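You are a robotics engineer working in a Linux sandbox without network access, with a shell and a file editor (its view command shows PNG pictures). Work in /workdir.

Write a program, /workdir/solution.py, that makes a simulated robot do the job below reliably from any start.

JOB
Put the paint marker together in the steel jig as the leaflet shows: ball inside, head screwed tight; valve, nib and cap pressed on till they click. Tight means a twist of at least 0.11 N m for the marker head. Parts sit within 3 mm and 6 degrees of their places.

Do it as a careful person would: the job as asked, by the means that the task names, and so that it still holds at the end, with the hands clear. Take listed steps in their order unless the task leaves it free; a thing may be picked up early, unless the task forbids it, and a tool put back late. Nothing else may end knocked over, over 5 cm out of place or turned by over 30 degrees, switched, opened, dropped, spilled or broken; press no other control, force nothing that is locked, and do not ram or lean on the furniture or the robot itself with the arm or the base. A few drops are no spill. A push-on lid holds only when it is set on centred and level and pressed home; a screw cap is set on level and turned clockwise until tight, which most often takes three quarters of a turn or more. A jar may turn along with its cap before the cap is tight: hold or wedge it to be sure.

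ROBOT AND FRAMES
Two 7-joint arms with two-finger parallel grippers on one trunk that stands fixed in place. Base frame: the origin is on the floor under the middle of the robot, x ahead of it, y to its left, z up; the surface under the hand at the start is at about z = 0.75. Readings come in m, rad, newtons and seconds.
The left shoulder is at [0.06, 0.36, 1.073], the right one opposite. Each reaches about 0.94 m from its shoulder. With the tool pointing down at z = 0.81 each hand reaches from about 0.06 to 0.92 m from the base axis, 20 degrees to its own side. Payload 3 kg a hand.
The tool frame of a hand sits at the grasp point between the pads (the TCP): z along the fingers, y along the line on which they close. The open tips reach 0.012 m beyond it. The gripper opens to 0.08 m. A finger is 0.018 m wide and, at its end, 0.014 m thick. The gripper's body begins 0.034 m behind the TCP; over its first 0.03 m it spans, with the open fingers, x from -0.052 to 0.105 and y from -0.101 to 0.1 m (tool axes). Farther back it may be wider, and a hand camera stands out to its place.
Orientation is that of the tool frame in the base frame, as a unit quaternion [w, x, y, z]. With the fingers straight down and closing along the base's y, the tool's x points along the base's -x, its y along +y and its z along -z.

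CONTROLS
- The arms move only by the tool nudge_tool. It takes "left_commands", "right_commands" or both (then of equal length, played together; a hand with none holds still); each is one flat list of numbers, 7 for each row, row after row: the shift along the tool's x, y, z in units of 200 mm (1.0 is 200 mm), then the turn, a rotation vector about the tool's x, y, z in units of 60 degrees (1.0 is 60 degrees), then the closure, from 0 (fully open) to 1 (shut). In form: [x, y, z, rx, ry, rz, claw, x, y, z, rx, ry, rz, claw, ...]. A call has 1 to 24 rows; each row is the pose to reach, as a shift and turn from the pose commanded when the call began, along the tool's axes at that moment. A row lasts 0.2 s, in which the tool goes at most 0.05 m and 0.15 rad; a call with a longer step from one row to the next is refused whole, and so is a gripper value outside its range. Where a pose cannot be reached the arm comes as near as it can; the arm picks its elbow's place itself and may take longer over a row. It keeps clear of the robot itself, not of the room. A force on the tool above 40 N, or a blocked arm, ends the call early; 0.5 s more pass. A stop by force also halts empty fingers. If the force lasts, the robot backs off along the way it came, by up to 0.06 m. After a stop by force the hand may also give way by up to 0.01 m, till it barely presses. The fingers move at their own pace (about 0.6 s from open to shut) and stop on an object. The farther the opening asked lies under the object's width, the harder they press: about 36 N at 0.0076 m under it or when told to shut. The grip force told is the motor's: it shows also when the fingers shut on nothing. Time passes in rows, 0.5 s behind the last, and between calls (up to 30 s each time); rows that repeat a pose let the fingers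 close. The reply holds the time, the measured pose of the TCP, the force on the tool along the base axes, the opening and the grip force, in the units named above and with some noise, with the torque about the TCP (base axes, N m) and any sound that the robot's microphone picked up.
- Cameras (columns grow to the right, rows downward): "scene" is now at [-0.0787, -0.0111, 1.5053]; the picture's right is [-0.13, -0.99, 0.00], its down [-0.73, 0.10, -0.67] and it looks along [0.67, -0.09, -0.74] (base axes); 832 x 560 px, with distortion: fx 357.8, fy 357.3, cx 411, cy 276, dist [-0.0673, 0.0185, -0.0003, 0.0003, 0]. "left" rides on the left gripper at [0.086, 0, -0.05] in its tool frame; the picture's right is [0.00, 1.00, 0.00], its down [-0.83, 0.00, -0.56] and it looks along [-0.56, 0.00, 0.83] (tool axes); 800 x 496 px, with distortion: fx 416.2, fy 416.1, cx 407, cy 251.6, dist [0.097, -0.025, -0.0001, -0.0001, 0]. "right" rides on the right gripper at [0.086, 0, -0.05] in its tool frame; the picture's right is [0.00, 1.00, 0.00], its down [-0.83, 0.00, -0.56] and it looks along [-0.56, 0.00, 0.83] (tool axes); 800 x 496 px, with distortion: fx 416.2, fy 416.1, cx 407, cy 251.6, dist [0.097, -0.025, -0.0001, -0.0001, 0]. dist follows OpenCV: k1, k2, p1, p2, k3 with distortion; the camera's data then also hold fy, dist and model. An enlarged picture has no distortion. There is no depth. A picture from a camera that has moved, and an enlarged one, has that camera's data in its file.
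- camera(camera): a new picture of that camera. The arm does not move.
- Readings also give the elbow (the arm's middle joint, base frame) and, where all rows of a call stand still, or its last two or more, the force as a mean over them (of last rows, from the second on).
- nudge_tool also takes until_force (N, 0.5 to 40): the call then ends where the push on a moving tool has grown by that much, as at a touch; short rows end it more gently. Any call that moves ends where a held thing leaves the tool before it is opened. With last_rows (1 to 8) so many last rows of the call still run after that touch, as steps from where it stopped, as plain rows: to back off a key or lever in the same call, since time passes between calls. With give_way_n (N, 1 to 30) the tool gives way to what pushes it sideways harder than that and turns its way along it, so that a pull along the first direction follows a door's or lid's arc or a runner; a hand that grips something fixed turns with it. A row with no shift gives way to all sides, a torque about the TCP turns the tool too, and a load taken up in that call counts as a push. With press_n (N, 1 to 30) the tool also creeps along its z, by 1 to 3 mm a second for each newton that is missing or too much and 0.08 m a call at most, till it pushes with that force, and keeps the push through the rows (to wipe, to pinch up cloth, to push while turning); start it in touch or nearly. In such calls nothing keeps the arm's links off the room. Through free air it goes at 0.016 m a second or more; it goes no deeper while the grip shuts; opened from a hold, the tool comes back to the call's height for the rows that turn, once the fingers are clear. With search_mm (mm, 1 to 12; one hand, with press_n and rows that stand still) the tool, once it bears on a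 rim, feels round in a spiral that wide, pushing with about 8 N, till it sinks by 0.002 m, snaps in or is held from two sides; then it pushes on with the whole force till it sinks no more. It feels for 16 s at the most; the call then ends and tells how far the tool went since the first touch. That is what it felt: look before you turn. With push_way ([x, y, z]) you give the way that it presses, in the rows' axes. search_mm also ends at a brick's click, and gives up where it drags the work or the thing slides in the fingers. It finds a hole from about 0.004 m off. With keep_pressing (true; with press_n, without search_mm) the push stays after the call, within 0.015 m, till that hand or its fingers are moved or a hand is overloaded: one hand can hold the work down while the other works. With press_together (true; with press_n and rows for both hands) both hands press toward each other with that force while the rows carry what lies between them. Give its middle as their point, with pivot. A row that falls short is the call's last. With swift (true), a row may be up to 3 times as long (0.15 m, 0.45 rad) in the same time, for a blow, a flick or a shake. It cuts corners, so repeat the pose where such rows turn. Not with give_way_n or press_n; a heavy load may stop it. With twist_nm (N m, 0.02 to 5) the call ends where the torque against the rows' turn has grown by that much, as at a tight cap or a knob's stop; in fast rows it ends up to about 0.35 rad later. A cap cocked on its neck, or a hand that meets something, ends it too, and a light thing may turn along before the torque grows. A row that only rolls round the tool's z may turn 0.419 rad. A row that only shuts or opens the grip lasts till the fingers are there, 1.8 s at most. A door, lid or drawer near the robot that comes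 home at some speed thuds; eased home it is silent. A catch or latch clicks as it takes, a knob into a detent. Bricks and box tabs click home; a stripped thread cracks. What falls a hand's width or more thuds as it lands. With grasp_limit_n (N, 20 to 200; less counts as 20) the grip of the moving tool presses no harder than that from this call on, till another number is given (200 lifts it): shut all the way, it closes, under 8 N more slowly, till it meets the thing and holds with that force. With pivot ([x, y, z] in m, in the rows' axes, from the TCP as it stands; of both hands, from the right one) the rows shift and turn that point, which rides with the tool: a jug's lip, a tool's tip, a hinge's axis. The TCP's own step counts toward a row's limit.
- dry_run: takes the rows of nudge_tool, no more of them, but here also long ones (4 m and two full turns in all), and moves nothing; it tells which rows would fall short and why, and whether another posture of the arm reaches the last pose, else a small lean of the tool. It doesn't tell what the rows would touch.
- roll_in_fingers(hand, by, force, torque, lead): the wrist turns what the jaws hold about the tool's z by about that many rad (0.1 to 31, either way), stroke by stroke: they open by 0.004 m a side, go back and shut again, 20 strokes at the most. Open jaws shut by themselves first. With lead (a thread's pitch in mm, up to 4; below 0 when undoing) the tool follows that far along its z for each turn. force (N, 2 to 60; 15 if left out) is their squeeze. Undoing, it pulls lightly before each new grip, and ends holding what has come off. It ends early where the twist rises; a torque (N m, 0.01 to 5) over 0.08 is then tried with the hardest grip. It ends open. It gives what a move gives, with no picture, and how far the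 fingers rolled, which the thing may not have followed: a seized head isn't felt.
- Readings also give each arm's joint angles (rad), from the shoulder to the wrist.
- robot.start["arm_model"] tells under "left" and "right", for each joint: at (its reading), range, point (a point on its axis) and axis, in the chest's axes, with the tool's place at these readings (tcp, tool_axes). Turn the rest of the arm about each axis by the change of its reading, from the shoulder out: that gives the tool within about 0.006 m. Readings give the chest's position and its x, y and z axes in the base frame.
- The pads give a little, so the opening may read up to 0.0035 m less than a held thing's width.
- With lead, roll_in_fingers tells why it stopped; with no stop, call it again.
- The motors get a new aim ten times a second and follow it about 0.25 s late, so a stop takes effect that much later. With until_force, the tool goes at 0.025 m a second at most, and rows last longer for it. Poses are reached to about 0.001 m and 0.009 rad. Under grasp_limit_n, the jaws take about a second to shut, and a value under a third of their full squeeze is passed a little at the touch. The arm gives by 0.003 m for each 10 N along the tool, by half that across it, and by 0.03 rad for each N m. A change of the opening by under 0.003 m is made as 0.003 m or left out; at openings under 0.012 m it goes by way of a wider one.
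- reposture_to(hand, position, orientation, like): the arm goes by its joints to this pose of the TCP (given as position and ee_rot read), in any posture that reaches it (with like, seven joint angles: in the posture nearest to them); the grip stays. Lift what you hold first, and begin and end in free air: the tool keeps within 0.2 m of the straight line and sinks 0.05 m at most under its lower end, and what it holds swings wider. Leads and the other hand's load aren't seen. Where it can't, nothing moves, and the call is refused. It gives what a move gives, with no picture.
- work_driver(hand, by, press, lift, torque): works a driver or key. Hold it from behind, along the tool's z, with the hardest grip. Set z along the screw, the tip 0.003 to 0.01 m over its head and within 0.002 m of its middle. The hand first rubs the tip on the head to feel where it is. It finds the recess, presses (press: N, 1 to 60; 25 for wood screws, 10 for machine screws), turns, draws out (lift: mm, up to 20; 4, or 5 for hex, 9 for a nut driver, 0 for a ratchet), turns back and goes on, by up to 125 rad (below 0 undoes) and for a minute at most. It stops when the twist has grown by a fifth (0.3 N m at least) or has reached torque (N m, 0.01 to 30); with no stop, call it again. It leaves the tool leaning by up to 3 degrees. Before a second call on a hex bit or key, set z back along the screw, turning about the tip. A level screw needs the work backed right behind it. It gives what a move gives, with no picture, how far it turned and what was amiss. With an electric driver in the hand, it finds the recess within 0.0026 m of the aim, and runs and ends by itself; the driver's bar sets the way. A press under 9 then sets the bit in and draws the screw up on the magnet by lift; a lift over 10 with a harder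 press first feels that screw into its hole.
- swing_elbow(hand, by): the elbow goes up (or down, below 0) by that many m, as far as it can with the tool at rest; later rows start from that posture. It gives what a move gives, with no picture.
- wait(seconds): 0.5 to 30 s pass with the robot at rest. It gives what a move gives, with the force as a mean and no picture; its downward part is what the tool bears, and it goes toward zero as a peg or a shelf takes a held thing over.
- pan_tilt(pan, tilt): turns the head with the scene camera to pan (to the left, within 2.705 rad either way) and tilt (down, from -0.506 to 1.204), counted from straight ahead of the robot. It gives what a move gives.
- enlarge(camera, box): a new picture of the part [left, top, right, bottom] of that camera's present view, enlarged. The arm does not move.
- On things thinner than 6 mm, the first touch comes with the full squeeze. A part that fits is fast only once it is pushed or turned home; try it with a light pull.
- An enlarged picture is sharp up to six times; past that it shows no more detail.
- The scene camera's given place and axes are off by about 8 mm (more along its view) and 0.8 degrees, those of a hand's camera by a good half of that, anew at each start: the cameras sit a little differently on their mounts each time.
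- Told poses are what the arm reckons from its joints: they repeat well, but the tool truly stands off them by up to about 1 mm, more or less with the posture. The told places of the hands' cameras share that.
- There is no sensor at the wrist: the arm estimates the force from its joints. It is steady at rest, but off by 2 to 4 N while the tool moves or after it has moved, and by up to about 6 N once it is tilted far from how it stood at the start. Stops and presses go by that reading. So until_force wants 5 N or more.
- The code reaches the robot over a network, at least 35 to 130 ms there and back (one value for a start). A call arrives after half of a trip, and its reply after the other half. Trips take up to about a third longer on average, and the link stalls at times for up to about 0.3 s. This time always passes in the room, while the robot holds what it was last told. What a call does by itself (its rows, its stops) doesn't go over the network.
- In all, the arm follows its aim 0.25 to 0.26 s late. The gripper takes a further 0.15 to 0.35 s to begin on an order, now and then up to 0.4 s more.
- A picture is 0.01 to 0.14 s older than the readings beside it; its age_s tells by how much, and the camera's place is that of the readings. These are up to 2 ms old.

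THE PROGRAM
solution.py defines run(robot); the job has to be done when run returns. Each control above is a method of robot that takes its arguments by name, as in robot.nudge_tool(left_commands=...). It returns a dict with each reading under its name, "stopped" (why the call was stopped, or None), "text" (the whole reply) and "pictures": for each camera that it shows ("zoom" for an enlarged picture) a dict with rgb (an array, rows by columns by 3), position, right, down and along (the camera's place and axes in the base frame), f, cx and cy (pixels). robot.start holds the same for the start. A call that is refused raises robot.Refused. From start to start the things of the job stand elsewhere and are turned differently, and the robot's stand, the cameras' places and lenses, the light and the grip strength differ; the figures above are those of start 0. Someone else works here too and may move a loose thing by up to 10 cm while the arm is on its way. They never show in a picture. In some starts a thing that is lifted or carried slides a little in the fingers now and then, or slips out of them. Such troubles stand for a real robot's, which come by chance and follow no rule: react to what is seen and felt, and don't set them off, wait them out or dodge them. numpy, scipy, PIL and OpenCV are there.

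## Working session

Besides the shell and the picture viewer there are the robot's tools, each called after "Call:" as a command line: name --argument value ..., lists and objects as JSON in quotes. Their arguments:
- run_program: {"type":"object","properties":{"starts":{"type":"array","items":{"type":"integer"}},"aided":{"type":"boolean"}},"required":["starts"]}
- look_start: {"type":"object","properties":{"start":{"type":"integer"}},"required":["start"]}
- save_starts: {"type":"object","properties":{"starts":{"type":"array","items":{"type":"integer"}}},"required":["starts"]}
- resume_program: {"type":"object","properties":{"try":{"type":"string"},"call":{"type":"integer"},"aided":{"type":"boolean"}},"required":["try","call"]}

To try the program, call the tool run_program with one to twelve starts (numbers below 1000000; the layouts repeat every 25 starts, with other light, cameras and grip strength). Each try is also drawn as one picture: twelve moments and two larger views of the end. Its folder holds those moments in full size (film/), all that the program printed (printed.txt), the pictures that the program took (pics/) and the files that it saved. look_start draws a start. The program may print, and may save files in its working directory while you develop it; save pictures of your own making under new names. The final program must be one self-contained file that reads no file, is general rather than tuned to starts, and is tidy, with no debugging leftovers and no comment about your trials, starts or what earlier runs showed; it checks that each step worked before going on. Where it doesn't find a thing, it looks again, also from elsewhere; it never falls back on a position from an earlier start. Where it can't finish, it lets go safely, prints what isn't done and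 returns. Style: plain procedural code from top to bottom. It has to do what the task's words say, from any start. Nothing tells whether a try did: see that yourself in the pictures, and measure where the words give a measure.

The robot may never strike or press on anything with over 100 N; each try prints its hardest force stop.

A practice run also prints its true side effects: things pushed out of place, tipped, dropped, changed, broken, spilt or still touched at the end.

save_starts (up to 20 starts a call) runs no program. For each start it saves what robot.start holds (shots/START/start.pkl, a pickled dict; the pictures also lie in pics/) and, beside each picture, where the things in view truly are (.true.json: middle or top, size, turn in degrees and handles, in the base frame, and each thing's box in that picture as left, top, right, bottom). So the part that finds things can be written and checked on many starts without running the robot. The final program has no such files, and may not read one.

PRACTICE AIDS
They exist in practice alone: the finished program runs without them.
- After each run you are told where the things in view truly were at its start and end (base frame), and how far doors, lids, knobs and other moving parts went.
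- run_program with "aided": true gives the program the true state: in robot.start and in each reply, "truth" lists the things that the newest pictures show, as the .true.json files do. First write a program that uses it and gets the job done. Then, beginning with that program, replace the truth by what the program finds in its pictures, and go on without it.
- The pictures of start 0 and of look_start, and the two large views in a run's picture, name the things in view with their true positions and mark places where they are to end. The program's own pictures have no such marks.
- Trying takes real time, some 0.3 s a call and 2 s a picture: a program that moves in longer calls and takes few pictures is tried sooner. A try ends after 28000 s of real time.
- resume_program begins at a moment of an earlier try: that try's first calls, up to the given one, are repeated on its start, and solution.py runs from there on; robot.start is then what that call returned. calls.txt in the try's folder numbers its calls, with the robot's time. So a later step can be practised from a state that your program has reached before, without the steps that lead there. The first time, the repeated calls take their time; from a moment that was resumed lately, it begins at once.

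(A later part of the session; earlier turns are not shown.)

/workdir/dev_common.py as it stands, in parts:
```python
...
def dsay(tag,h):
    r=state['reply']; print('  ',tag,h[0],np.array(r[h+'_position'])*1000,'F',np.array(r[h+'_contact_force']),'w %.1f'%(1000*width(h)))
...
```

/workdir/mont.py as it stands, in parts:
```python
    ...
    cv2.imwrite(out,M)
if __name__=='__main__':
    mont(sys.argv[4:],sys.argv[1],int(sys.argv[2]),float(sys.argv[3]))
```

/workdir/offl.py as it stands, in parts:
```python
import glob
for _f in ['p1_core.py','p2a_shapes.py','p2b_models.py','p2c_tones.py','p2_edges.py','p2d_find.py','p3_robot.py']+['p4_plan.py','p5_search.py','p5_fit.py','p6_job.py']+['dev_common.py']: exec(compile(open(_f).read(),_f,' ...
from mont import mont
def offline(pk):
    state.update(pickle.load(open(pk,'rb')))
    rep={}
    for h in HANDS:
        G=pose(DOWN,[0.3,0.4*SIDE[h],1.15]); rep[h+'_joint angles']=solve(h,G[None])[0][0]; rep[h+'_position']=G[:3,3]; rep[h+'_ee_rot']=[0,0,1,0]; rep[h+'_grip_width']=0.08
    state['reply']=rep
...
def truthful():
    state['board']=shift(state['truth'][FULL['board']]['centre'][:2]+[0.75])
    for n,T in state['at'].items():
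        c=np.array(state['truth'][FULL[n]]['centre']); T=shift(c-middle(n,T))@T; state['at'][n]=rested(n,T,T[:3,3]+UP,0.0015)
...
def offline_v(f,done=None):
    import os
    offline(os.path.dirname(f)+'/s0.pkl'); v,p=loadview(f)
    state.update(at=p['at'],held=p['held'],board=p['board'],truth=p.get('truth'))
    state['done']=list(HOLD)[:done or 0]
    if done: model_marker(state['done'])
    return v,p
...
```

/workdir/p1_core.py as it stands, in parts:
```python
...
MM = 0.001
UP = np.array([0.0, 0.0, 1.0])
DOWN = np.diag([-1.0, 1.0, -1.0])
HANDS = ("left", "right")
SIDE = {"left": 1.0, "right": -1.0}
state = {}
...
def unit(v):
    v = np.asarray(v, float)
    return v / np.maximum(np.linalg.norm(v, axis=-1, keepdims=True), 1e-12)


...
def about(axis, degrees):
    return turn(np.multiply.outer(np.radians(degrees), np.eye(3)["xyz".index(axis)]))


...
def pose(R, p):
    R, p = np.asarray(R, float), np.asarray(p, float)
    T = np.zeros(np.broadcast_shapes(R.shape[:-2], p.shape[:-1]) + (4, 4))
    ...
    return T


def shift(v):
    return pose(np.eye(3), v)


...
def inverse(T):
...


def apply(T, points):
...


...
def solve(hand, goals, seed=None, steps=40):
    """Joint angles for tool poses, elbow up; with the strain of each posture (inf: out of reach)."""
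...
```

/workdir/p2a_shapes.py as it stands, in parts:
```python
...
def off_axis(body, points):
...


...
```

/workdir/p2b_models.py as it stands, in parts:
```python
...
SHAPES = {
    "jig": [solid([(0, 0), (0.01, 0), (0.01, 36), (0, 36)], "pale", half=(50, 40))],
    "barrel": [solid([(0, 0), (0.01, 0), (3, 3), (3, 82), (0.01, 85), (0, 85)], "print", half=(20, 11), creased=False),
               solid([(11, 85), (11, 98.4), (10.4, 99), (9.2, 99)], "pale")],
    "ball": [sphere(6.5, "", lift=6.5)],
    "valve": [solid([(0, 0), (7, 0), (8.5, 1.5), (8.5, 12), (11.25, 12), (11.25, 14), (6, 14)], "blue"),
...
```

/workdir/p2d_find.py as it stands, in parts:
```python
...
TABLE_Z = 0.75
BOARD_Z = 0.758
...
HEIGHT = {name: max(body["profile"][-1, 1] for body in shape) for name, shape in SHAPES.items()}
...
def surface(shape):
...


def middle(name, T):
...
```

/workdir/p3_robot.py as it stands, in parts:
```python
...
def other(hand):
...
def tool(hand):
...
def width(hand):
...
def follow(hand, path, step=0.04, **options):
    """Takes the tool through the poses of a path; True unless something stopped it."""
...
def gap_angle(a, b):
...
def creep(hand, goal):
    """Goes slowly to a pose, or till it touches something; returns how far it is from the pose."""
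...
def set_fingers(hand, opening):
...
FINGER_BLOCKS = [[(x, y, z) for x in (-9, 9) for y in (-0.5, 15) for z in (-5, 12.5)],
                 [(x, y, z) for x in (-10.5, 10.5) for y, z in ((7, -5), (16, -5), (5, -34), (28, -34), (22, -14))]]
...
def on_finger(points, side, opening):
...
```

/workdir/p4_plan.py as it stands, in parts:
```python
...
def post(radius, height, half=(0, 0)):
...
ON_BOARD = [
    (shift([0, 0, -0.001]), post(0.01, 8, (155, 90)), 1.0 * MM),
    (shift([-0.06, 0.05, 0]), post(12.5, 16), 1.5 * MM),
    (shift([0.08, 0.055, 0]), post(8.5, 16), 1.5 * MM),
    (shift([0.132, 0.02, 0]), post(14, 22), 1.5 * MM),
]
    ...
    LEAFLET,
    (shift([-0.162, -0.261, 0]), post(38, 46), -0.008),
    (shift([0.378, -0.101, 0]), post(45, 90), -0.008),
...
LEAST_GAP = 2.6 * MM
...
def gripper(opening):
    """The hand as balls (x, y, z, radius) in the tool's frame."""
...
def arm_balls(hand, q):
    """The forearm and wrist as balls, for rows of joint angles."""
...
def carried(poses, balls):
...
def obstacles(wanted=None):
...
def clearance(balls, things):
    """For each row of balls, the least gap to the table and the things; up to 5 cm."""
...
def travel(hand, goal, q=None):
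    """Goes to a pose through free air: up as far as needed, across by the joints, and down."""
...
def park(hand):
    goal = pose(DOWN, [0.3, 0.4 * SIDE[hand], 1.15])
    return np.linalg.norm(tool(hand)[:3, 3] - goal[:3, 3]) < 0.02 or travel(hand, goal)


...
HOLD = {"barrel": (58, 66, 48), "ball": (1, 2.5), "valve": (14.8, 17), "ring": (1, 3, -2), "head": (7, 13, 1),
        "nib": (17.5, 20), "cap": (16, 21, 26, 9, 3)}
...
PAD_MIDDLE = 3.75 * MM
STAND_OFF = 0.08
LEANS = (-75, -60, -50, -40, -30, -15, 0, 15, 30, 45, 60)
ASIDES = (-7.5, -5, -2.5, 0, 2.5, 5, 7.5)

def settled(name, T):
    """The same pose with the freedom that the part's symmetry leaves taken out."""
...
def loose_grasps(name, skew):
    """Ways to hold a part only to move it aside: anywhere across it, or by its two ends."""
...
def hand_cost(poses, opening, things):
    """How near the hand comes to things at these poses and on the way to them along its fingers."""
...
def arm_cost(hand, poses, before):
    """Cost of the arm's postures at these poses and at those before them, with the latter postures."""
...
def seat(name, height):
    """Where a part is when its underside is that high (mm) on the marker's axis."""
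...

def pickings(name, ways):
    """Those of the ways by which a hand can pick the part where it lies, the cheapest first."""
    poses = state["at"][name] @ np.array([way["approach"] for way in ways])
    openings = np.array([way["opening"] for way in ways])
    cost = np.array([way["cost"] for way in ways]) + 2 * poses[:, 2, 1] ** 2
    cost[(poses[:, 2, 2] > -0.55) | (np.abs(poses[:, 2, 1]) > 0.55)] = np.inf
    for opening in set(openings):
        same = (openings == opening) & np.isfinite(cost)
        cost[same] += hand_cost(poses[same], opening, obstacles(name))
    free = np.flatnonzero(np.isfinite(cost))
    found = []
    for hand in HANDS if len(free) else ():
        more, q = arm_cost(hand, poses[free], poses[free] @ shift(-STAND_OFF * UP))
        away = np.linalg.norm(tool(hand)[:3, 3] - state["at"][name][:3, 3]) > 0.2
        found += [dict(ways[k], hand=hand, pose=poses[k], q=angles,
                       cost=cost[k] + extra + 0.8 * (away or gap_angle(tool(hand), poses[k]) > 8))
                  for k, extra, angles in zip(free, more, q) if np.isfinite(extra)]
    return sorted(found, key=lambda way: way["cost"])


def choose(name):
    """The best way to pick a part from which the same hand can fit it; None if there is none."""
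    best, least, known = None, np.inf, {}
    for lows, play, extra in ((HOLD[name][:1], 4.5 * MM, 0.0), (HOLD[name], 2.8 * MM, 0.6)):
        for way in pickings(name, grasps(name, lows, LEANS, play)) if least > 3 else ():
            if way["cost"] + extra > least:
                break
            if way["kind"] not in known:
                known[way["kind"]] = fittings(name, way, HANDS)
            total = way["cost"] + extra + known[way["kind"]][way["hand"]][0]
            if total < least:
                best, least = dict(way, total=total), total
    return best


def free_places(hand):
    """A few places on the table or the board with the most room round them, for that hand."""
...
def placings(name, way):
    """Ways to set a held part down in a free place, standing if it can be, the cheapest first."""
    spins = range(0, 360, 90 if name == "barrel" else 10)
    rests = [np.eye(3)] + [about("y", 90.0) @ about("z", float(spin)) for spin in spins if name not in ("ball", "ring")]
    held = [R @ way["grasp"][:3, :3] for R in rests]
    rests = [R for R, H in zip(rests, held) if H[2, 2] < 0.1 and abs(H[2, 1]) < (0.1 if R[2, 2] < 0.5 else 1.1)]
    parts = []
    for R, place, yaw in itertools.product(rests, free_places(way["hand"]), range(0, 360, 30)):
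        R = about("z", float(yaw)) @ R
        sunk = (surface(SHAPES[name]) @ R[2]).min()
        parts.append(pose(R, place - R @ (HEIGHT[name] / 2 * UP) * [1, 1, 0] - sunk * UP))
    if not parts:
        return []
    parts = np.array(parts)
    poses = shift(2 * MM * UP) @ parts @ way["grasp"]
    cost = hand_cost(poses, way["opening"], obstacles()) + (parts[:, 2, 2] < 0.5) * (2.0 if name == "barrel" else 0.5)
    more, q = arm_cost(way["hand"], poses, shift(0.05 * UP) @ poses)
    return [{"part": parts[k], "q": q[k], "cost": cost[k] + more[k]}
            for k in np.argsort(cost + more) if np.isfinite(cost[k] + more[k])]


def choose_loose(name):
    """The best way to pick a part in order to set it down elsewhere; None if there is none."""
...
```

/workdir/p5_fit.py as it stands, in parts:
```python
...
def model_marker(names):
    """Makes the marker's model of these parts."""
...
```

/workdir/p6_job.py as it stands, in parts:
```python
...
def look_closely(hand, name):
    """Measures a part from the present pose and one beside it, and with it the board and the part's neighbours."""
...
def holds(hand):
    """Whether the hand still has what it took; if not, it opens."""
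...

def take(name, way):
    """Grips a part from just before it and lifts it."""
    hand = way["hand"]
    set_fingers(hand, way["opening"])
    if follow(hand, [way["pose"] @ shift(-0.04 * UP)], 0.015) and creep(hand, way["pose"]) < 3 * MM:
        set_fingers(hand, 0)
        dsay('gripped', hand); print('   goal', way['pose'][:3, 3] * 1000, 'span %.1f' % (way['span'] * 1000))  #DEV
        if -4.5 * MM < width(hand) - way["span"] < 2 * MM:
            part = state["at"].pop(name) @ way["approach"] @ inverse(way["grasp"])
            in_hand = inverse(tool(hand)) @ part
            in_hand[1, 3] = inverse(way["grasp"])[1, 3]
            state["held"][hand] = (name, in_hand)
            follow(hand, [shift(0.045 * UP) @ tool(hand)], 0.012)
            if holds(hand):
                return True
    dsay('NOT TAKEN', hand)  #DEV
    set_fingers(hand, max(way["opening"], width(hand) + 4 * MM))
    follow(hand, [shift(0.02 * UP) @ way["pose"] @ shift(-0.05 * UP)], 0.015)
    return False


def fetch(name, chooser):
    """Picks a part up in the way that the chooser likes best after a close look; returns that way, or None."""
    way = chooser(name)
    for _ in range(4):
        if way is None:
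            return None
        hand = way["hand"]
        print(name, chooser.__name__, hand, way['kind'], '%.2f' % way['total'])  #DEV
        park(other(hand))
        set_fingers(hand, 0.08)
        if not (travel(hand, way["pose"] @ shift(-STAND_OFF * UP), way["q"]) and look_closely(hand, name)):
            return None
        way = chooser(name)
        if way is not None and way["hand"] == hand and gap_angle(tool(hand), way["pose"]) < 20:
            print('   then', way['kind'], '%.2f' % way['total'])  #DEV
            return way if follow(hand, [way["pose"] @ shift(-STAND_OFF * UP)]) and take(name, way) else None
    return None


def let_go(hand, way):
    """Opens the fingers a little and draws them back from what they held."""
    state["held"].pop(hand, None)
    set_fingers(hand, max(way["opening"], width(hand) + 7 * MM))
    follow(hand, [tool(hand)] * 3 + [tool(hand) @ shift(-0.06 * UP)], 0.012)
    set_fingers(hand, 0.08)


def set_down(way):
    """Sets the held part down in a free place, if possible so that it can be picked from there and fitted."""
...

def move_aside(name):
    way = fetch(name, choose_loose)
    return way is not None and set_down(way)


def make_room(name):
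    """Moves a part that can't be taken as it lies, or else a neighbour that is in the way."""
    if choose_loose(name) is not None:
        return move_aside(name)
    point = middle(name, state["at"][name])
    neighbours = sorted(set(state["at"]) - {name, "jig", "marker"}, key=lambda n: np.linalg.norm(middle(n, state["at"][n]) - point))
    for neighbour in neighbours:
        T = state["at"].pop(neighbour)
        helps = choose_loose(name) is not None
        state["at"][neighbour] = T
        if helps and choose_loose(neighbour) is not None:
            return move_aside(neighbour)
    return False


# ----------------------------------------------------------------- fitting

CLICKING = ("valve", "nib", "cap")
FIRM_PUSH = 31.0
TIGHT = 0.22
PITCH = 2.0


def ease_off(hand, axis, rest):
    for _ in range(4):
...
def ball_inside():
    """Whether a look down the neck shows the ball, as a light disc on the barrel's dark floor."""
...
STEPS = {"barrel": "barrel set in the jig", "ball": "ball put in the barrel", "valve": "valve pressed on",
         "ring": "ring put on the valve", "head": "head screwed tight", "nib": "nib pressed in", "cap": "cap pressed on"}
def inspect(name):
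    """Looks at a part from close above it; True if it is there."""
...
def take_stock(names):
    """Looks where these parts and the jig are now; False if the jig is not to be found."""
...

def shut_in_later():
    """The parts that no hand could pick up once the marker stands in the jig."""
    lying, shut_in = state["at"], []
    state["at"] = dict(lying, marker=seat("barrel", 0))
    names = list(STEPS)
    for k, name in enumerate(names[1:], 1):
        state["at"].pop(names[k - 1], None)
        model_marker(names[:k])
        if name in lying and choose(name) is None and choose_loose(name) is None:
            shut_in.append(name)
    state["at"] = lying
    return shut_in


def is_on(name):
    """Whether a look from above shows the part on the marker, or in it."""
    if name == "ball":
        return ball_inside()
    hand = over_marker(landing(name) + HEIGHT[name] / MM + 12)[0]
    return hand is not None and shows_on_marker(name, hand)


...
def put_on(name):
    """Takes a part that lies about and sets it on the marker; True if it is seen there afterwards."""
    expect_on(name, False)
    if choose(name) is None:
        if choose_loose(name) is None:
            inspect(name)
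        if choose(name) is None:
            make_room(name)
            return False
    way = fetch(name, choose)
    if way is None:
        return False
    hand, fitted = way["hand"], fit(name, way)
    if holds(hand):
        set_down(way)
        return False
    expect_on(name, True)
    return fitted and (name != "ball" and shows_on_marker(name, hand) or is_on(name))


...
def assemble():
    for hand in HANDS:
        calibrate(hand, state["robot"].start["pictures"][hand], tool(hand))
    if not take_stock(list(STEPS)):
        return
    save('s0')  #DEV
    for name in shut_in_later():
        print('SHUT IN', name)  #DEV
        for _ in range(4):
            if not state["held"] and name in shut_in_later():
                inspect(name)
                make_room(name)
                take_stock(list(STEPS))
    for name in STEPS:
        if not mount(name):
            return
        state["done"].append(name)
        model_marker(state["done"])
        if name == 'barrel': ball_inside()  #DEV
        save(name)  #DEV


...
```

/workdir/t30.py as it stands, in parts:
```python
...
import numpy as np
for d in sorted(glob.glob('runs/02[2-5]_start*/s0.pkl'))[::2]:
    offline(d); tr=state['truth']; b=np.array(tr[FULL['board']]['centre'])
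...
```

```bash
cd /workdir && for s in 39 48; do grep -v '^\s*$' runs/025_start$s/printed.txt | grep -E "^(head|nib) choose|then|gripped|goal|down|TAKEN|seen (head|nib) 2|#[0-9]+|SAVED" | awk '/SAVED valve/{f=1} f' | cut -c1-200 | sed -e 's/sup.*\] \[\(.*\)\] ax/ [\1] ax/' -e 's/np.float64//' | cut -c1-150 | head -42; echo; done
```

```text
SAVED valve 246
   then (1, 0, 0, 0) 0.86
   gripped l [633.4 134.3 771.7] F [ 0.7  0.4 -0.3] w 19.8
   goal [632.99 134.36 771.77] span 21.0
SAVED ring 309
head choose_loose left ((12.5), 135, 0, 0) 1.68
   seen head 2  [581.78  14.96 773.88] ax [0.47 0.88 0.01] err [-0.22 -0.04 -0.12] tilt 89/90 gap -0.9
   then ((12.5), 135, 0, 0) 1.28
   gripped l [581.5  14.7 777.2] F [ 0.4  1.5 -2.3] w 31.0
   goal [581.73  14.85 776.53] span 31.4
   set down head [461.37 190.64 765.7 ] [-0.87  0.5   0.  ] -27.5
      #340 nudge_tool ["stopped in row 8 (left hand): the force on the tool changed by as much as was asked; the commanded pose now lies on the row's 
   down l [461.4 190.3 770.3] F [ 1.9 -1.1 -2.1] w 31.0
   goal [461.7  190.54 769.03]
head choose right (7, -40, -2.5, 0) 1.71
   seen head 2  [466.4  197.46 765.74] ax [-0.83  0.55  0.  ] err [-0.6   1.46 -0.26] tilt 89/90 gap -0.1
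   then (7, -40, -2.5, 0) 1.29
   gripped r [466.6 197.3 770.5] F [1.7 1.3 1.9] w 31.0
   goal [466.52 197.38 770.65] span 31.4
      #373 nudge_tool ['right hand out of reach, approached as far as the arm can: row 5 (row 5: the arm would meet the other arm; short by 0.011 m an
   set down head [ 598.59 -108.98  772.5 ] [0. 0. 1.] -28.8
      #374 nudge_tool ['right hand out of reach, approached as far as the arm can: row 1 (row 1: the arm would meet the other arm; short by 0.011 m an
   set down head [458.64 -88.64 765.7 ] [0. 1. 0.] -27.4
      #377 nudge_tool ["stopped in row 9 (right hand): the force on the tool changed by as much as was asked; the commanded pose now lies on the row's
   down r [458.6 -87.9 771.1] F [ 0.  -0.8  2.1] w 31.0
   goal [458.59 -88.89 770.46]
head choose right (7, -40, -2.5, 0) 1.73
   seen head 2  [461.54 -87.36 766.11] ax [-0.09  1.    0.02] err [-0.46  0.64  0.11] tilt 88/90 gap -0.1
   then (7, -40, -2.5, 0) 1.24
   gripped r [461.6 -87.3 770.9] F [-1.2 -0.1  2.9] w 31.5
   goal [461.57 -87.59 771.02] span 31.4
      #464 roll_in_fingers ['fingers rolled: 13.998', 'strokes: 6']
      #465 roll_in_fingers ['fingers rolled: 4.608', 'strokes: 4', 'stopped: the twist at the wrist rose to the torque asked for']
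      #466 roll_in_fingers ['fingers rolled: 0.157', 'strokes: 2', 'stopped: the twist at the wrist rose to the torque asked for']
SAVED head 468
nib choose_loose left (0, 'ends', 3) 2.56
   seen nib 2  [738.86 161.26 757.63] ax [ 0.97  0.25 -0.01] err [-0.14  0.26 -0.37] tilt 90/90 gap -1.0
   then (5, 'ends', 5) 2.62
   gripped l [737.5 166.1 766.4] F [1.  0.3 0. ] w 34.0
   goal [737.67 166.12 766.38] span 35.0
   set down nib [558.54 235.15 757.5 ] [0.87 0.5  0.  ] -27.0
      #493 nudge_tool ["stopped in row 8 (left hand): the force on the tool changed by as much as was asked; the commanded pose now lies on the row's 

SAVED valve 315
   then (1, -15, -2.5, 0) 1.01
   gripped r [570.  100.2 769.4] F [1.4 1.  2.1] w 19.8
   goal [569.9  100.38 770.24] span 21.0
SAVED ring 382
head choose_loose right ((12.5), -105, 0, 0) 1.61
   seen head 2  [ 557.68 -108.65  767.54] ax [0.38 0.92 0.08] err [-0.32 -0.65  0.54] tilt 85/85 gap -1.1
   then ((12.5), -105, -2.5, 0) 1.37
   gripped r [ 557.6 -109.2  773.4] F [-1.   0.4  0.9] w 30.6
   goal [ 557.48 -109.13  773.64] span 31.4
   set down head [390.04 -64.22 765.7 ] [-0.87 -0.5   0.  ] -27.5
      #418 nudge_tool ["stopped in row 8 (right hand): the force on the tool changed by as much as was asked; the commanded pose now lies on the row's
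   down r [389.7 -64.2 772.1] F [ 0.   0.7 -0.4] w 30.6
   goal [390.08 -64.18 771.59]
head choose left (7, -40, -2.5, 0) 1.79
   seen head 2  [389.07 -64.87 765.71] ax [-0.87 -0.5  -0.  ] err [-0.93  0.13  0.71] tilt 90/90 gap -1.5
   then (7, -40, -2.5, 0) 1.39
   gripped l [388.8 -64.9 770.5] F [-2.  -0.4  1. ] w 30.6
   goal [389.19 -64.8  770.62] span 31.4
      #498 roll_in_fingers ['fingers rolled: 13.998', 'strokes: 6']
      #499 roll_in_fingers ['fingers rolled: 5.009', 'strokes: 5', 'stopped: the twist at the wrist rose to the torque asked for']
      #500 roll_in_fingers ['fingers rolled: 0.157', 'strokes: 2', 'stopped: the twist at the wrist rose to the torque asked for']
SAVED head 502
nib choose right (17.5, -50, -7.5, 0) 2.74
   seen nib 2  [624.    25.08 765.45] ax [-1.   -0.06 -0.  ] err [-1.    0.08  0.45] tilt 90/90 gap -2.6
nib choose_loose left (0, 'ends', 5) 2.48
   seen nib 2  [624.82  25.06 765.6 ] ax [-1.   -0.05  0.01] err [-0.18  0.06  0.6 ] tilt 89/90 gap -1.4
   then (0, 'ends', 5) 2.08
   gripped l [624.8  24.6 774.2] F [0.2 2.4 0.4] w 33.9
   goal [624.88  25.06 774.35] span 35.0
   set down nib [629.36 180.1  757.5 ] [0. 1. 0.] -26.8
      #562 nudge_tool ["stopped in row 8 (left hand): the force on the tool changed by as much as was asked; the commanded pose now lies on the row's 
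   down l [629.3 179.9 767.5] F [-2.8  1.1 -0.1] w 33.9
   goal [628.9  180.08 766.1 ]
nib choose left (17.5, -40, -7.5, 0) 2.47
   seen nib 2  [630.15 180.43 757.56] ax [ 0.  1. -0.] err [0.15 0.43 0.56] tilt 90/90 gap -0.9
   then (17.5, -40, -7.5, 0) 2.07
   gripped l [630.5 195.7 767.6] F [-0.5  2.3  0. ] w 13.8
   goal [630.2  195.83 767.41] span 15.0
      #622 nudge_tool ['heard: snap']
SAVED nib 629
   then (16, -60, -2.5, 0) 1.46
```

```bash
cd /workdir && python3 - <<'EOF'
s=open('p4_plan.py').read()
s=s.replace("post(38, 46), -0.008)","post(38, 46), -0.004)")
s=s.replace("[0.3, 0.4 * SIDE[hand], 1.15]","[0.26, 0.5 * SIDE[hand], 1.15]")
s=s.replace('''    rests = [R for R, H in zip(rests, held) if H[2, 2] < 0.1 and abs(H[2, 1]) < (0.1 if R[2, 2] < 0.5 else 1.1)]
    parts = []
    for R, place, yaw in itertools.product(rests, free_places(way["hand"]), range(0, 360, 30)):
        R = about("z", float(yaw)) @ R
        sunk = (surface(SHAPES[name]) @ R[2]).min()
        parts.append(pose(R, place - R @ (HEIGHT[name] / 2 * UP) * [1, 1, 0] - sunk * UP))
    if not parts:
        return []
    parts = np.array(parts)
    poses = shift(2 * MM * UP) @ parts @ way["grasp"]
    cost = hand_cost(poses, way["opening"], obstacles()) + (parts[:, 2, 2] < 0.5) * (2.0 if name == "barrel" else 0.5)
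''','''    rests = [R for R, H in zip(rests, held) if H[2, 2] < 0.1 and abs(H[2, 1]) < (0.1 if R[2, 2] < 0.5 else 1.1)]
    rests = [(R, (R[2, 2] < 0.5) * (2.0 if name == "barrel" else 0.5)) for R in rests]
    rests.append((way["pose"][:3, :3] @ way["grasp"][:3, :3].T, 2.5))
    parts, cost = [], []
    for (R, dislike), place, yaw in itertools.product(rests, free_places(way["hand"]), range(0, 360, 30)):
        R = about("z", float(yaw)) @ R
        sunk = (surface(SHAPES[name]) @ R[2]).min()
        parts.append(pose(R, place - R @ (HEIGHT[name] / 2 * UP) * [1, 1, 0] - sunk * UP))
        cost.append(dislike)
    poses = shift(2 * MM * UP) @ np.array(parts) @ way["grasp"]
    cost = cost + hand_cost(poses, way["opening"], obstacles())
''')
s=s.replace('''    """Ways to set a held part down in a free place, standing if it can be, the cheapest first."""''','''    """Ways to set a held part down in a free place (standing, lying, or as it lay), the cheapest first."""''')
# shared tail of pickings
a=s.index("def pickings(name, ways):"); b=s.index("def choose(name):")
s=s[:a]+'''def reachable(name, ways, poses, cost, things):
    """The ways whose tool poses by a part a hand can get to, with hand, pose and posture, the cheapest first."""
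    openings = np.array([way["opening"] for way in ways])
    for opening in set(openings):
        same = (openings == opening) & np.isfinite(cost)
        cost[same] += hand_cost(poses[same], opening, things)
    free = np.flatnonzero(np.isfinite(cost))
    found = []
    for hand in HANDS if len(free) else ():
        more, q = arm_cost(hand, poses[free], poses[free] @ shift(-STAND_OFF * UP))
        away = np.linalg.norm(tool(hand)[:3, 3] - state["at"][name][:3, 3]) > 0.2
        found += [dict(ways[k], hand=hand, pose=poses[k], q=angles,
                       cost=cost[k] + extra + 0.8 * (away or gap_angle(tool(hand), poses[k]) > 8))
                  for k, extra, angles in zip(free, more, q) if np.isfinite(extra)]
    return sorted(found, key=lambda way: way["cost"])


def pickings(name, ways):
    """Those of the ways by which a hand can pick the part where it lies, the cheapest first."""
    poses = state["at"][name] @ np.array([way["approach"] for way in ways])
    cost = np.array([way["cost"] for way in ways]) + 2 * poses[:, 2, 1] ** 2
    cost[(poses[:, 2, 2] > -0.55) | (np.abs(poses[:, 2, 1]) > 0.55)] = np.inf
    return reachable(name, ways, poses, cost, obstacles(name))


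'''+s[b:]
s+='''

def pushes(name, yaw):
    """Ways to push a part toward that heading (degrees) with a fingertip, the cheapest first."""
    heading, sweep = about("z", yaw), PUSH_LENGTH * about("z", yaw)[:, 0]
    points = apply(state["at"][name], surface(SHAPES[name]))
    others = [thing for thing in obstacles() if thing[1] is not SHAPES[name]]
    track = points[::3] + np.linspace(0.3, 1, 4)[:, None, None] * sweep
    if clearance(np.pad(track, ((0, 0), (0, 0), (0, 1))), others).min() < -1.0 * MM:
        return []
    rear, aside = (points @ heading[:, 0]).min(), middle(name, state["at"][name]) @ heading[:, 1]
    levels = [z for z in np.array([TABLE_Z, BOARD_Z, BOARD_Z + 0.008]) + 3 * MM if z < points[:, 2].max() - 3 * MM]
    leans = [(0.0, 0.0)] + list(itertools.product((20.0, 40.0), np.arange(0.0, 360, 45)))
    ways = []
    for (lean, toward), spin, opening, side in itertools.product(leans, (0.0, 90.0, 180.0, 270.0), (0, 0.08), (-1, 1)):
        R = about("z", toward) @ about("y", lean) @ about("z", spin - toward) @ DOWN
        tip = on_finger(FINGER_BLOCKS[0], side, opening) @ R.T
        for level, gap in itertools.product(levels, (3.5 * MM, 9 * MM)):
            place = [rear - gap - tip[:, 0].max(), aside - tip[tip[:, 2].argsort()[:4], 1].mean(), level - tip[:, 2].min()]
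            ways.append({"pose": pose(heading @ R, heading @ place), "opening": opening, "sweep": sweep,
                         "cost": lean / 40 + 50 * gap + 80 * max(0, level - points[:, 2].mean())})
    if not ways:
        return []
    poses, cost = np.array([way["pose"] for way in ways]), np.array([way["cost"] for way in ways])
    for share, opening in itertools.product((0.33, 0.67, 1), (0, 0.08)):
        same = np.array([way["opening"] == opening for way in ways]) & np.isfinite(cost)
        cost[same] += hand_cost(shift(share * sweep) @ poses[same], opening, others) / 3
    return reachable(name, ways, poses, cost, obstacles())


def choose_push(name):
    """The best way to push a part to where it can be picked up; None if there is none."""
    T, best, least = state["at"][name], None, np.inf
    rolls = name != "ball" and abs(T[2, 2]) < 0.7
    for yaw in np.degrees(np.arctan2(T[1, 2], T[0, 2])) * rolls + np.arange(0, 360, 90 if rolls else 45):
        for way in pushes(name, yaw)[:1]:
            state["at"][name] = shift(way["sweep"]) @ T
            total = way["cost"] + min([picking["cost"] for picking in pickings(name, loose_grasps(name, 0))] + [12])
            state["at"][name] = T
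            if total < least:
                best, least = dict(way, total=total), total
    return best
'''
s=s.replace("STAND_OFF = 0.08\n","STAND_OFF = 0.08\nPUSH_LENGTH = 0.045\n")
open('p4_plan.py','w').write(s)
EOF
sed -i 's/G=pose(DOWN,\[0.3,0.4\*SIDE\[h\],1.15\])/G=pose(DOWN,[0.26,0.5*SIDE[h],1.15])/' offl.py
cat > t32.py <<'EOF'
exec(open('offl.py').read())
for h in HANDS: 
    offline('runs/022_start11/s0.pkl'); print(solve(h,pose(DOWN,[0.26,0.5*SIDE[h],1.15])[None]))
for f,name,k in (('runs/025_start40/v123_nib.pkl','nib',5),('runs/025_start46/v163_head.pkl','head',4)):
    offline_v(f,k); t0=time.time()
    print(name,middle(name,state['at'][name])*1000,state['at'][name][:3,2],[ (c.__name__,None if w is None else (w['hand'],w.get('kind'),round(w['total'],2),w['pose'][:3,2],w['opening'],w.get('sweep'))) for c in (choose,choose_loose,choose_push) for w in [c(name)]],time.time()-t0)
EOF
python3 t32.py; python3 t18.py runs/022_start11 | cut -c1-400
```

```text
(array([[-0.61, -1.05, -0.  ,  2.69, -0.  ,  1.5 , -0.61]]), array([0.25]))
(array([[-0.61, -1.05, -0.  ,  2.69, -0.  ,  1.5 , -0.61]]), array([0.25]))
nib [697.43  -4.1  757.64] [ 0.93 -0.37 -0.01] [('choose', None), ('choose_loose', None), ('choose_push', ('right', None, np.float64(3.46), array([ 0.,  0., -1.]), 0.08, array([-0.02, -0.04,  0.  ])))] 6.599656820297241
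head [ 452.86 -256.6   765.93] [-0.97  0.24 -0.03] [('choose', None), ('choose_loose', None), ('choose_push', None)] 4.882627725601196
start11 | bar r 58,-15,0 1.5 | bal r 1,0,0 1.8 | valve STUCK | rin r 1,-15,2.5 2.0 | hea r 7,-50,-2.5 2.4 | nib l 17.5,-50,-7.5 2.9 | cap l 16,-75,-2.5 3.5 12s
```

```bash
cd /workdir && cat > t33.py <<'EOF'
exec(open('offl.py').read())
def dbg(name):
    ways=loose_grasps(name,0)
    P=state['at'][name]@np.array([w['approach'] for w in ways]); ok=np.flatnonzero((P[:,2,2]<-0.4)&(np.abs(P[:,2,1])<0.55))
    names=['board','n1','n2','n3','leaf','tape','cam','cal','wall']+list(state['at'])
    rows=[]
    for h in HANDS:
        q,st=solve(h,P[ok]); qb,sb=solve(h,P[ok]@shift(-STAND_OFF*UP),q,12); ac=clearance(arm_balls(h,q),obstacles()); print(h,len(ok),np.isfinite(st).sum(),np.isfinite(st+sb).sum(),(np.isfinite(st+sb)&(ac>2*LEAST_GAP)).sum())
        for j in np.flatnonzero(np.isfinite(st)):
            k=ok[j]
            b=np.concatenate([carried((P[k]@shift(-s*UP))[None],gripper(ways[k]['opening'] if s<STAND_OFF else 0.08)) for s in (0,0.008,0.02,0.04,0.06,STAND_OFF)],1)
            g=clearance(b,obstacles(name))[0]; rows.append((g,h,k,b,sb[j],ac[j]))
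    for g,h,k,b,sb,ac in sorted(rows,key=lambda r:-r[0])[:6]:
        g0=clearance(b,[])[0]; gs=[g0]+[clearance(b,[o])[0] for o in obstacles(name)]
        print(h,ways[k]['kind'],P[k][:3,2],'%.1f %.0f'%(sb,ac*1000),[((['table']+names)[i],round(float(x)*1000,1)) for i,x in enumerate(gs) if x<0.003 and (i==0 or x<g0)])
offline('runs/022_start11/s0.pkl'); truthful()
for n in('barrel','ball'): state['at'].pop(n)
state['at']['marker']=seat('barrel',0); model_marker(['barrel']); dbg('valve')
pk=pickings('valve',loose_grasps('valve',0)); print(len(pk),[(w['kind'],w['cost'],len(placings('valve',w))) for w in pk[:3]])
offline_v('runs/025_start46/v163_head.pkl',4); dbg('head'); print(state['board'][:3,3])
EOF
python3 t33.py | cut -c1-200
```

```text
left 2830 109 106 37
right 2830 406 406 2
right (np.float64(-4.8), 150, 5, 0) [ 0.58  0.01 -0.82] 0.0 1 []
right (np.float64(-0.9000000000000004), 150, 7.5, 0) [ 0.58  0.01 -0.82] 0.0 2 []
right (np.float64(-0.9000000000000004), 150, 5, 0) [ 0.58  0.01 -0.82] 0.0 1 []
right (np.float64(-4.8), 150, 7.5, 0) [ 0.58  0.01 -0.82] 0.0 2 []
right (np.float64(-4.8), 150, 2.5, 0) [ 0.58  0.01 -0.82] 0.0 -1 []
right (np.float64(-0.9000000000000004), 150, 2.5, 0) [ 0.58  0.01 -0.82] 0.0 -1 []
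0 []
left 2940 1756 1705 1566
right 2940 2009 1964 1555
left (-5, 'ends', 7) [-0.15 -0.69 -0.71] 0.2 50 [('tape', 2.4), ('marker', 2.2)]
right (-5, 'ends', 7) [-0.15 -0.69 -0.71] 0.0 50 [('tape', 2.4), ('marker', 2.2)]
left (5, 'ends', 7) [-0.03 -0.26 -0.97] 0.0 50 [('tape', 2.1)]
right (-5, 'ends', 7) [-0.03 -0.26 -0.97] 0.1 50 [('tape', 2.1)]
left (5, 'ends', 7) [-0.09 -0.49 -0.87] 0.1 50 [('tape', 2.1)]
left (-5, 'ends', 7) [-0.09 -0.49 -0.87] 0.2 50 [('tape', 2.1)]
[ 0.63 -0.05  0.75]
```

```bash
cd /workdir && python3 - <<'EOF'
s=open('p4_plan.py').read()
s=s.replace("post(38, 46), -0.004)","post(37, 46), -0.004)")
s=s.replace('''    track = points[::3] + np.linspace(0.3, 1, 4)[:, None, None] * sweep
    if clearance(np.pad(track, ((0, 0), (0, 0), (0, 1))), others).min() < -1.0 * MM:
        return []
''','''    track = np.pad(points[::3] + np.linspace(0, 1, 6)[:, None, None] * sweep, ((0, 0), (0, 0), (0, 1)))
    gaps = clearance(track, [(T, shape, 0.0) for T, shape, _ in others])
    if gaps.min() < min(gaps[0], 0) - 1.5 * MM:
        return []
''')
open('p4_plan.py','w').write(s)

s=open('p6_job.py').read()
a=s.index("def fetch(name, chooser):"); b=s.index("def let_go(hand, way):")
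s=s[:a]+'''def approach(name, chooser):
    """Brings a hand before a part, in the way that the chooser likes best after a close look; returns that way."""
    way = chooser(name)
    for _ in range(4):
        if way is None:
            return None
        hand = way["hand"]
        print(name, chooser.__name__, hand, way.get('kind'), '%.2f' % way['total'])  #DEV
        park(other(hand))
        set_fingers(hand, 0.08)
        if not (travel(hand, way["pose"] @ shift(-STAND_OFF * UP), way["q"]) and look_closely(hand, name)):
            return None
        way = chooser(name)
        if way is not None and way["hand"] == hand and gap_angle(tool(hand), way["pose"]) < 20:
            print('   then', way.get('kind'), '%.2f' % way['total'])  #DEV
            return way if follow(hand, [way["pose"] @ shift(-STAND_OFF * UP)]) else None
    return None


def reach_down(way):
    """Sets the fingers and takes them the rest of the way; True if they get there."""
    hand = way["hand"]
    set_fingers(hand, way["opening"])
    return follow(hand, [way["pose"] @ shift(-0.04 * UP)], 0.015) and creep(hand, way["pose"]) < 3 * MM


def take(name, chooser):
    """Grips a part and lifts it; returns the way in which it is held, or None."""
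    way = approach(name, chooser)
    if way is None:
        return None
    hand = way["hand"]
    if reach_down(way):
        set_fingers(hand, 0)
        dsay('gripped', hand); print('   goal', way['pose'][:3, 3] * 1000, 'span %.1f' % (way['span'] * 1000))  #DEV
        if -4.5 * MM < width(hand) - way["span"] < 2 * MM:
            part = state["at"].pop(name) @ way["approach"] @ inverse(way["grasp"])
            in_hand = inverse(tool(hand)) @ part
            in_hand[1, 3] = inverse(way["grasp"])[1, 3]
            state["held"][hand] = (name, in_hand)
            follow(hand, [shift(0.045 * UP) @ tool(hand)], 0.012)
            if holds(hand):
                return way
    dsay('NOT TAKEN', hand)  #DEV
    set_fingers(hand, max(way["opening"], width(hand) + 4 * MM))
    follow(hand, [shift(0.02 * UP) @ way["pose"] @ shift(-0.05 * UP)], 0.015)
    return None


def push_aside(name):
    way = approach(name, choose_push)
    if way is None:
        return
    hand = way["hand"]
    if reach_down(way):
        short = creep(hand, shift(way["sweep"]) @ way["pose"])
        print('NOTE pushed', way['sweep'] * 1000, 'short %.1f' % (short * 1000))  #DEV
        state["at"][name] = shift(max(0, 0.9 - short / PUSH_LENGTH) * way["sweep"]) @ state["at"][name]
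        follow(hand, [shift(-0.07 * way["sweep"]) @ tool(hand)], 2 * MM)
    follow(hand, [tool(hand) @ shift(-0.06 * UP)], 0.012)


'''+s[b:]
a=s.index("def take(name, way):"); b=s.index("def approach(name, chooser):")
s=s[:a]+s[b:]
a=s.index("def move_aside(name):"); b=s.index("# ----------------------------------------------------------------- fitting")
s=s[:a]+'''def move_aside(name):
    way = take(name, choose_loose)
    if way is not None:
        set_down(way)


def in_the_way(name):
    """The nearest loose part without which this one could be picked up; None if there is none."""
    point = middle(name, state["at"][name])
    others = set(state["at"]) - {name, "jig", "marker"}
    for neighbour in sorted(others, key=lambda part: np.linalg.norm(middle(part, state["at"][part]) - point)):
        T = state["at"].pop(neighbour)
        helps = choose_loose(name) is not None
        state["at"][neighbour] = T
        if helps and choose_loose(neighbour) is not None:
            return neighbour
    return None


def make_room(name):
    """Moves a part that can't be fitted from where it lies, or a neighbour in its way, or else pushes it clear."""
    mover = name if choose_loose(name) is not None else in_the_way(name)
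    if mover is None:
        push_aside(name)
    else:
        move_aside(mover)


'''+s[b:]
s=s.replace("way = fetch(name, choose)","way = take(name, choose)")
a=s.index("def shut_in_later():"); b=s.index("def is_on(name):")
s=s[:a]+'''def about_to_roll_off(name):
    """Whether a round part lies on the board with its side over the board's edge."""
    T = inverse(state["board"]) @ state["at"][name]
    centre, radius = middle(name, T), SHAPES[name][0]["profile"][:, 0].max()
    sides = centre + np.outer((-1, 1), unit(np.cross(T[:3, 2], UP))) * (radius + 1 * MM)
    return abs(T[2, 2]) < 0.1 and centre[2] > radius + 4 * MM and off_axis(ON_BOARD[0][1][0], sides).max() > 0


def badly_placed():
    """The parts that may roll off the board, or that no hand could pick up once the marker stands in the jig."""
    lying = state["at"]
    found = [name for name in ("head", "cap", "nib") if name in lying and about_to_roll_off(name)]
    state["at"] = dict(lying, marker=seat("barrel", 0))
    names = list(STEPS)
    for k, name in enumerate(names[1:], 1):
        state["at"].pop(names[k - 1], None)
        model_marker(names[:k])
        if name in lying and name not in found and choose(name) is None and choose_loose(name) is None:
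            found.append(name)
    state["at"] = lying
    return found


'''+s[b:]
s=s.replace('''    for name in shut_in_later():
        print('SHUT IN', name)  #DEV
        for _ in range(4):
            if not state["held"] and name in shut_in_later():
                inspect(name)
                make_room(name)
                take_stock(list(STEPS))
''','''    for name in badly_placed():
        print('SHUT IN', name)  #DEV
        for _ in range(4):
            if state["held"] or name not in badly_placed():
                break
            if choose_loose(name) is None:
                inspect(name)
            make_room(name)
            take_stock(list(STEPS))
''')
s=s.replace("        if name == 'barrel': ball_inside()  #DEV\n","")
open('p6_job.py','w').write(s)
EOF
cat > t18.py <<'EOF'
exec(open('offl.py').read())
import sys
from multiprocessing import Pool
log=[]
def move_aside(n):
    w=choose_loose(n); state['at'].pop(n); options=placings(n,w)
    for option in options[:24:4]:
        state["at"][n] = settled(n, option["part"]); option["cost"] += (choose(n) or {"total": 20})["total"] - 30; del state["at"][n]
    p=min(options,key=lambda o:o['cost']); state['at'][n]=settled(n,p['part'])
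    log.append('MOVE %s %s %s%s %.1f/%.1f up%.1f'%(n,w['hand'][0],','.join(str(x) for x in w['kind'][1:]),'' if np.allclose(w['grasp'],w['approach']) else ' SKEW',w['cost'],w['total'],p['part'][2,2]))
def push_aside(n):
    w=choose_push(n)
    if w is None: log.append('%s STUCK'%n); return
    state['at'][n]=shift(0.9*w['sweep'])@state['at'][n]; log.append('PUSH %s %.1f'%(n,w['total']))
def job(d):
    offline(d+'/s0.pkl'); log.clear(); truthful(); t0=time.time()
    for n in badly_placed():
        log.append('BAD')
        for k in range(4):
            if n not in badly_placed(): break
            make_room(n)
    for n in HOLD:
        for k in range(4):
            w=choose(n)
            if w: log.append('%s %s%d %.1f'%(n[:3],w['hand'][0],w['kind'][1],w['total'])); break
            make_room(n)
        state['at'].pop(n)
        if n=='barrel': state['at']['marker']=seat('barrel',0)
        model_marker(list(HOLD)[:list(HOLD).index(n)+1])
    return 'L%d '%(int(d.split('start')[1])%25)+'|'.join(log)+' %.0fs'%(time.time()-t0)
if __name__=='__main__':
    ds=sys.argv[1:] or sorted({int(d.split('start')[1].split('/')[0])%25:d[:-7] for d in sorted(glob.glob('runs/02[2-5]_start*/s0.pkl'))}.values(),key=lambda d:int(d.split('start')[1])%25)
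    with Pool(2) as P:
        for l in P.imap(job,ds): print(l,flush=True)
EOF
python3 t32.py; OMP_NUM_THREADS=1 timeout 570 python3 t18.py
```

```text
(array([[-0.61, -1.05, -0.  ,  2.69, -0.  ,  1.5 , -0.61]]), array([0.25]))
(array([[-0.61, -1.05, -0.  ,  2.69, -0.  ,  1.5 , -0.61]]), array([0.25]))
nib [697.43  -4.1  757.64] [ 0.93 -0.37 -0.01] [('choose', None), ('choose_loose', None), ('choose_push', ('right', None, np.float64(3.46), array([ 0.,  0., -1.]), 0.08, array([-0.02, -0.04,  0.  ])))] 9.024413347244263
head [ 452.86 -256.6   765.93] [-0.97  0.24 -0.03] [('choose', None), ('choose_loose', ('left', (5, 'ends', 7), np.float64(3.7), array([-0.03, -0.26, -0.97]), np.float64(0.051), None)), ('choose_push', ('left', None, np.float64(5.18), array([ 0.18, -0.29, -0.94]), 0, array([ 0.04, -0.01,  0.  ])))] 7.83449125289917
L0 MOVE barrel r 75,0,0 1.2/1.5 up1.0|bar l0 1.3|bal r0 1.8|MOVE valve r 90,2.5,0 1.9/2.7 up0.0|val l-40 2.5|rin l0 1.7|hea l-60 2.3|nib l-50 3.1|MOVE cap r ends,7 2.3/3.1 up0.0|cap r-40 2.1 45smultiprocessing.pool.RemoteTraceback: 
"""
Traceback (most recent call last):
  File "/workdir/t18.py", line 21, in job
    make_room(n)
    ~~~~~~~~~^^^
  File "p6_job.py", line 157, in make_room
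    move_aside(mover)
    ~~~~~~~~~~^^^^^^^
  File "/workdir/t18.py", line 8, in move_aside
    state["at"][n] = settled(n, option["part"]); option["cost"] += (choose(n) or {"total": 20})["total"] - 30; del state["at"][n]
                                                                    ~~~~~~^^^
  File "p4_plan.py", line 304, in choose
    known[way["kind"]] = fittings(name, way, HANDS)
                         ~~~~~~~~^^^^^^^^^^^^^^^^^^
  File "p4_plan.py", line 258, in fittings
    home = seat(name, landing(name) + 4 * (name == "ring")) @ turns
           ~~~~^^^^^^^^^^^^^^^^^^^^^^^^^^^^^^^^^^^^^^^^^^^^
  File "p4_plan.py", line 246, in seat
    base = state["at"]["jig"] @ shift(POCKET_FLOOR * UP) if name == "barrel" else state["at"]["marker"]
                                                                                  ~~~~~~~~~~~^^^^^^^^^^
KeyError: 'marker'
"""

The above exception was the direct cause of the following exception:

Traceback (most recent call last):
  File "/workdir/t18.py", line 34, in <module>
    for l in P.imap(job,ds): print(l,flush=True)
             ~~~~~~^^^^^^^^
KeyError: 'marker'
```

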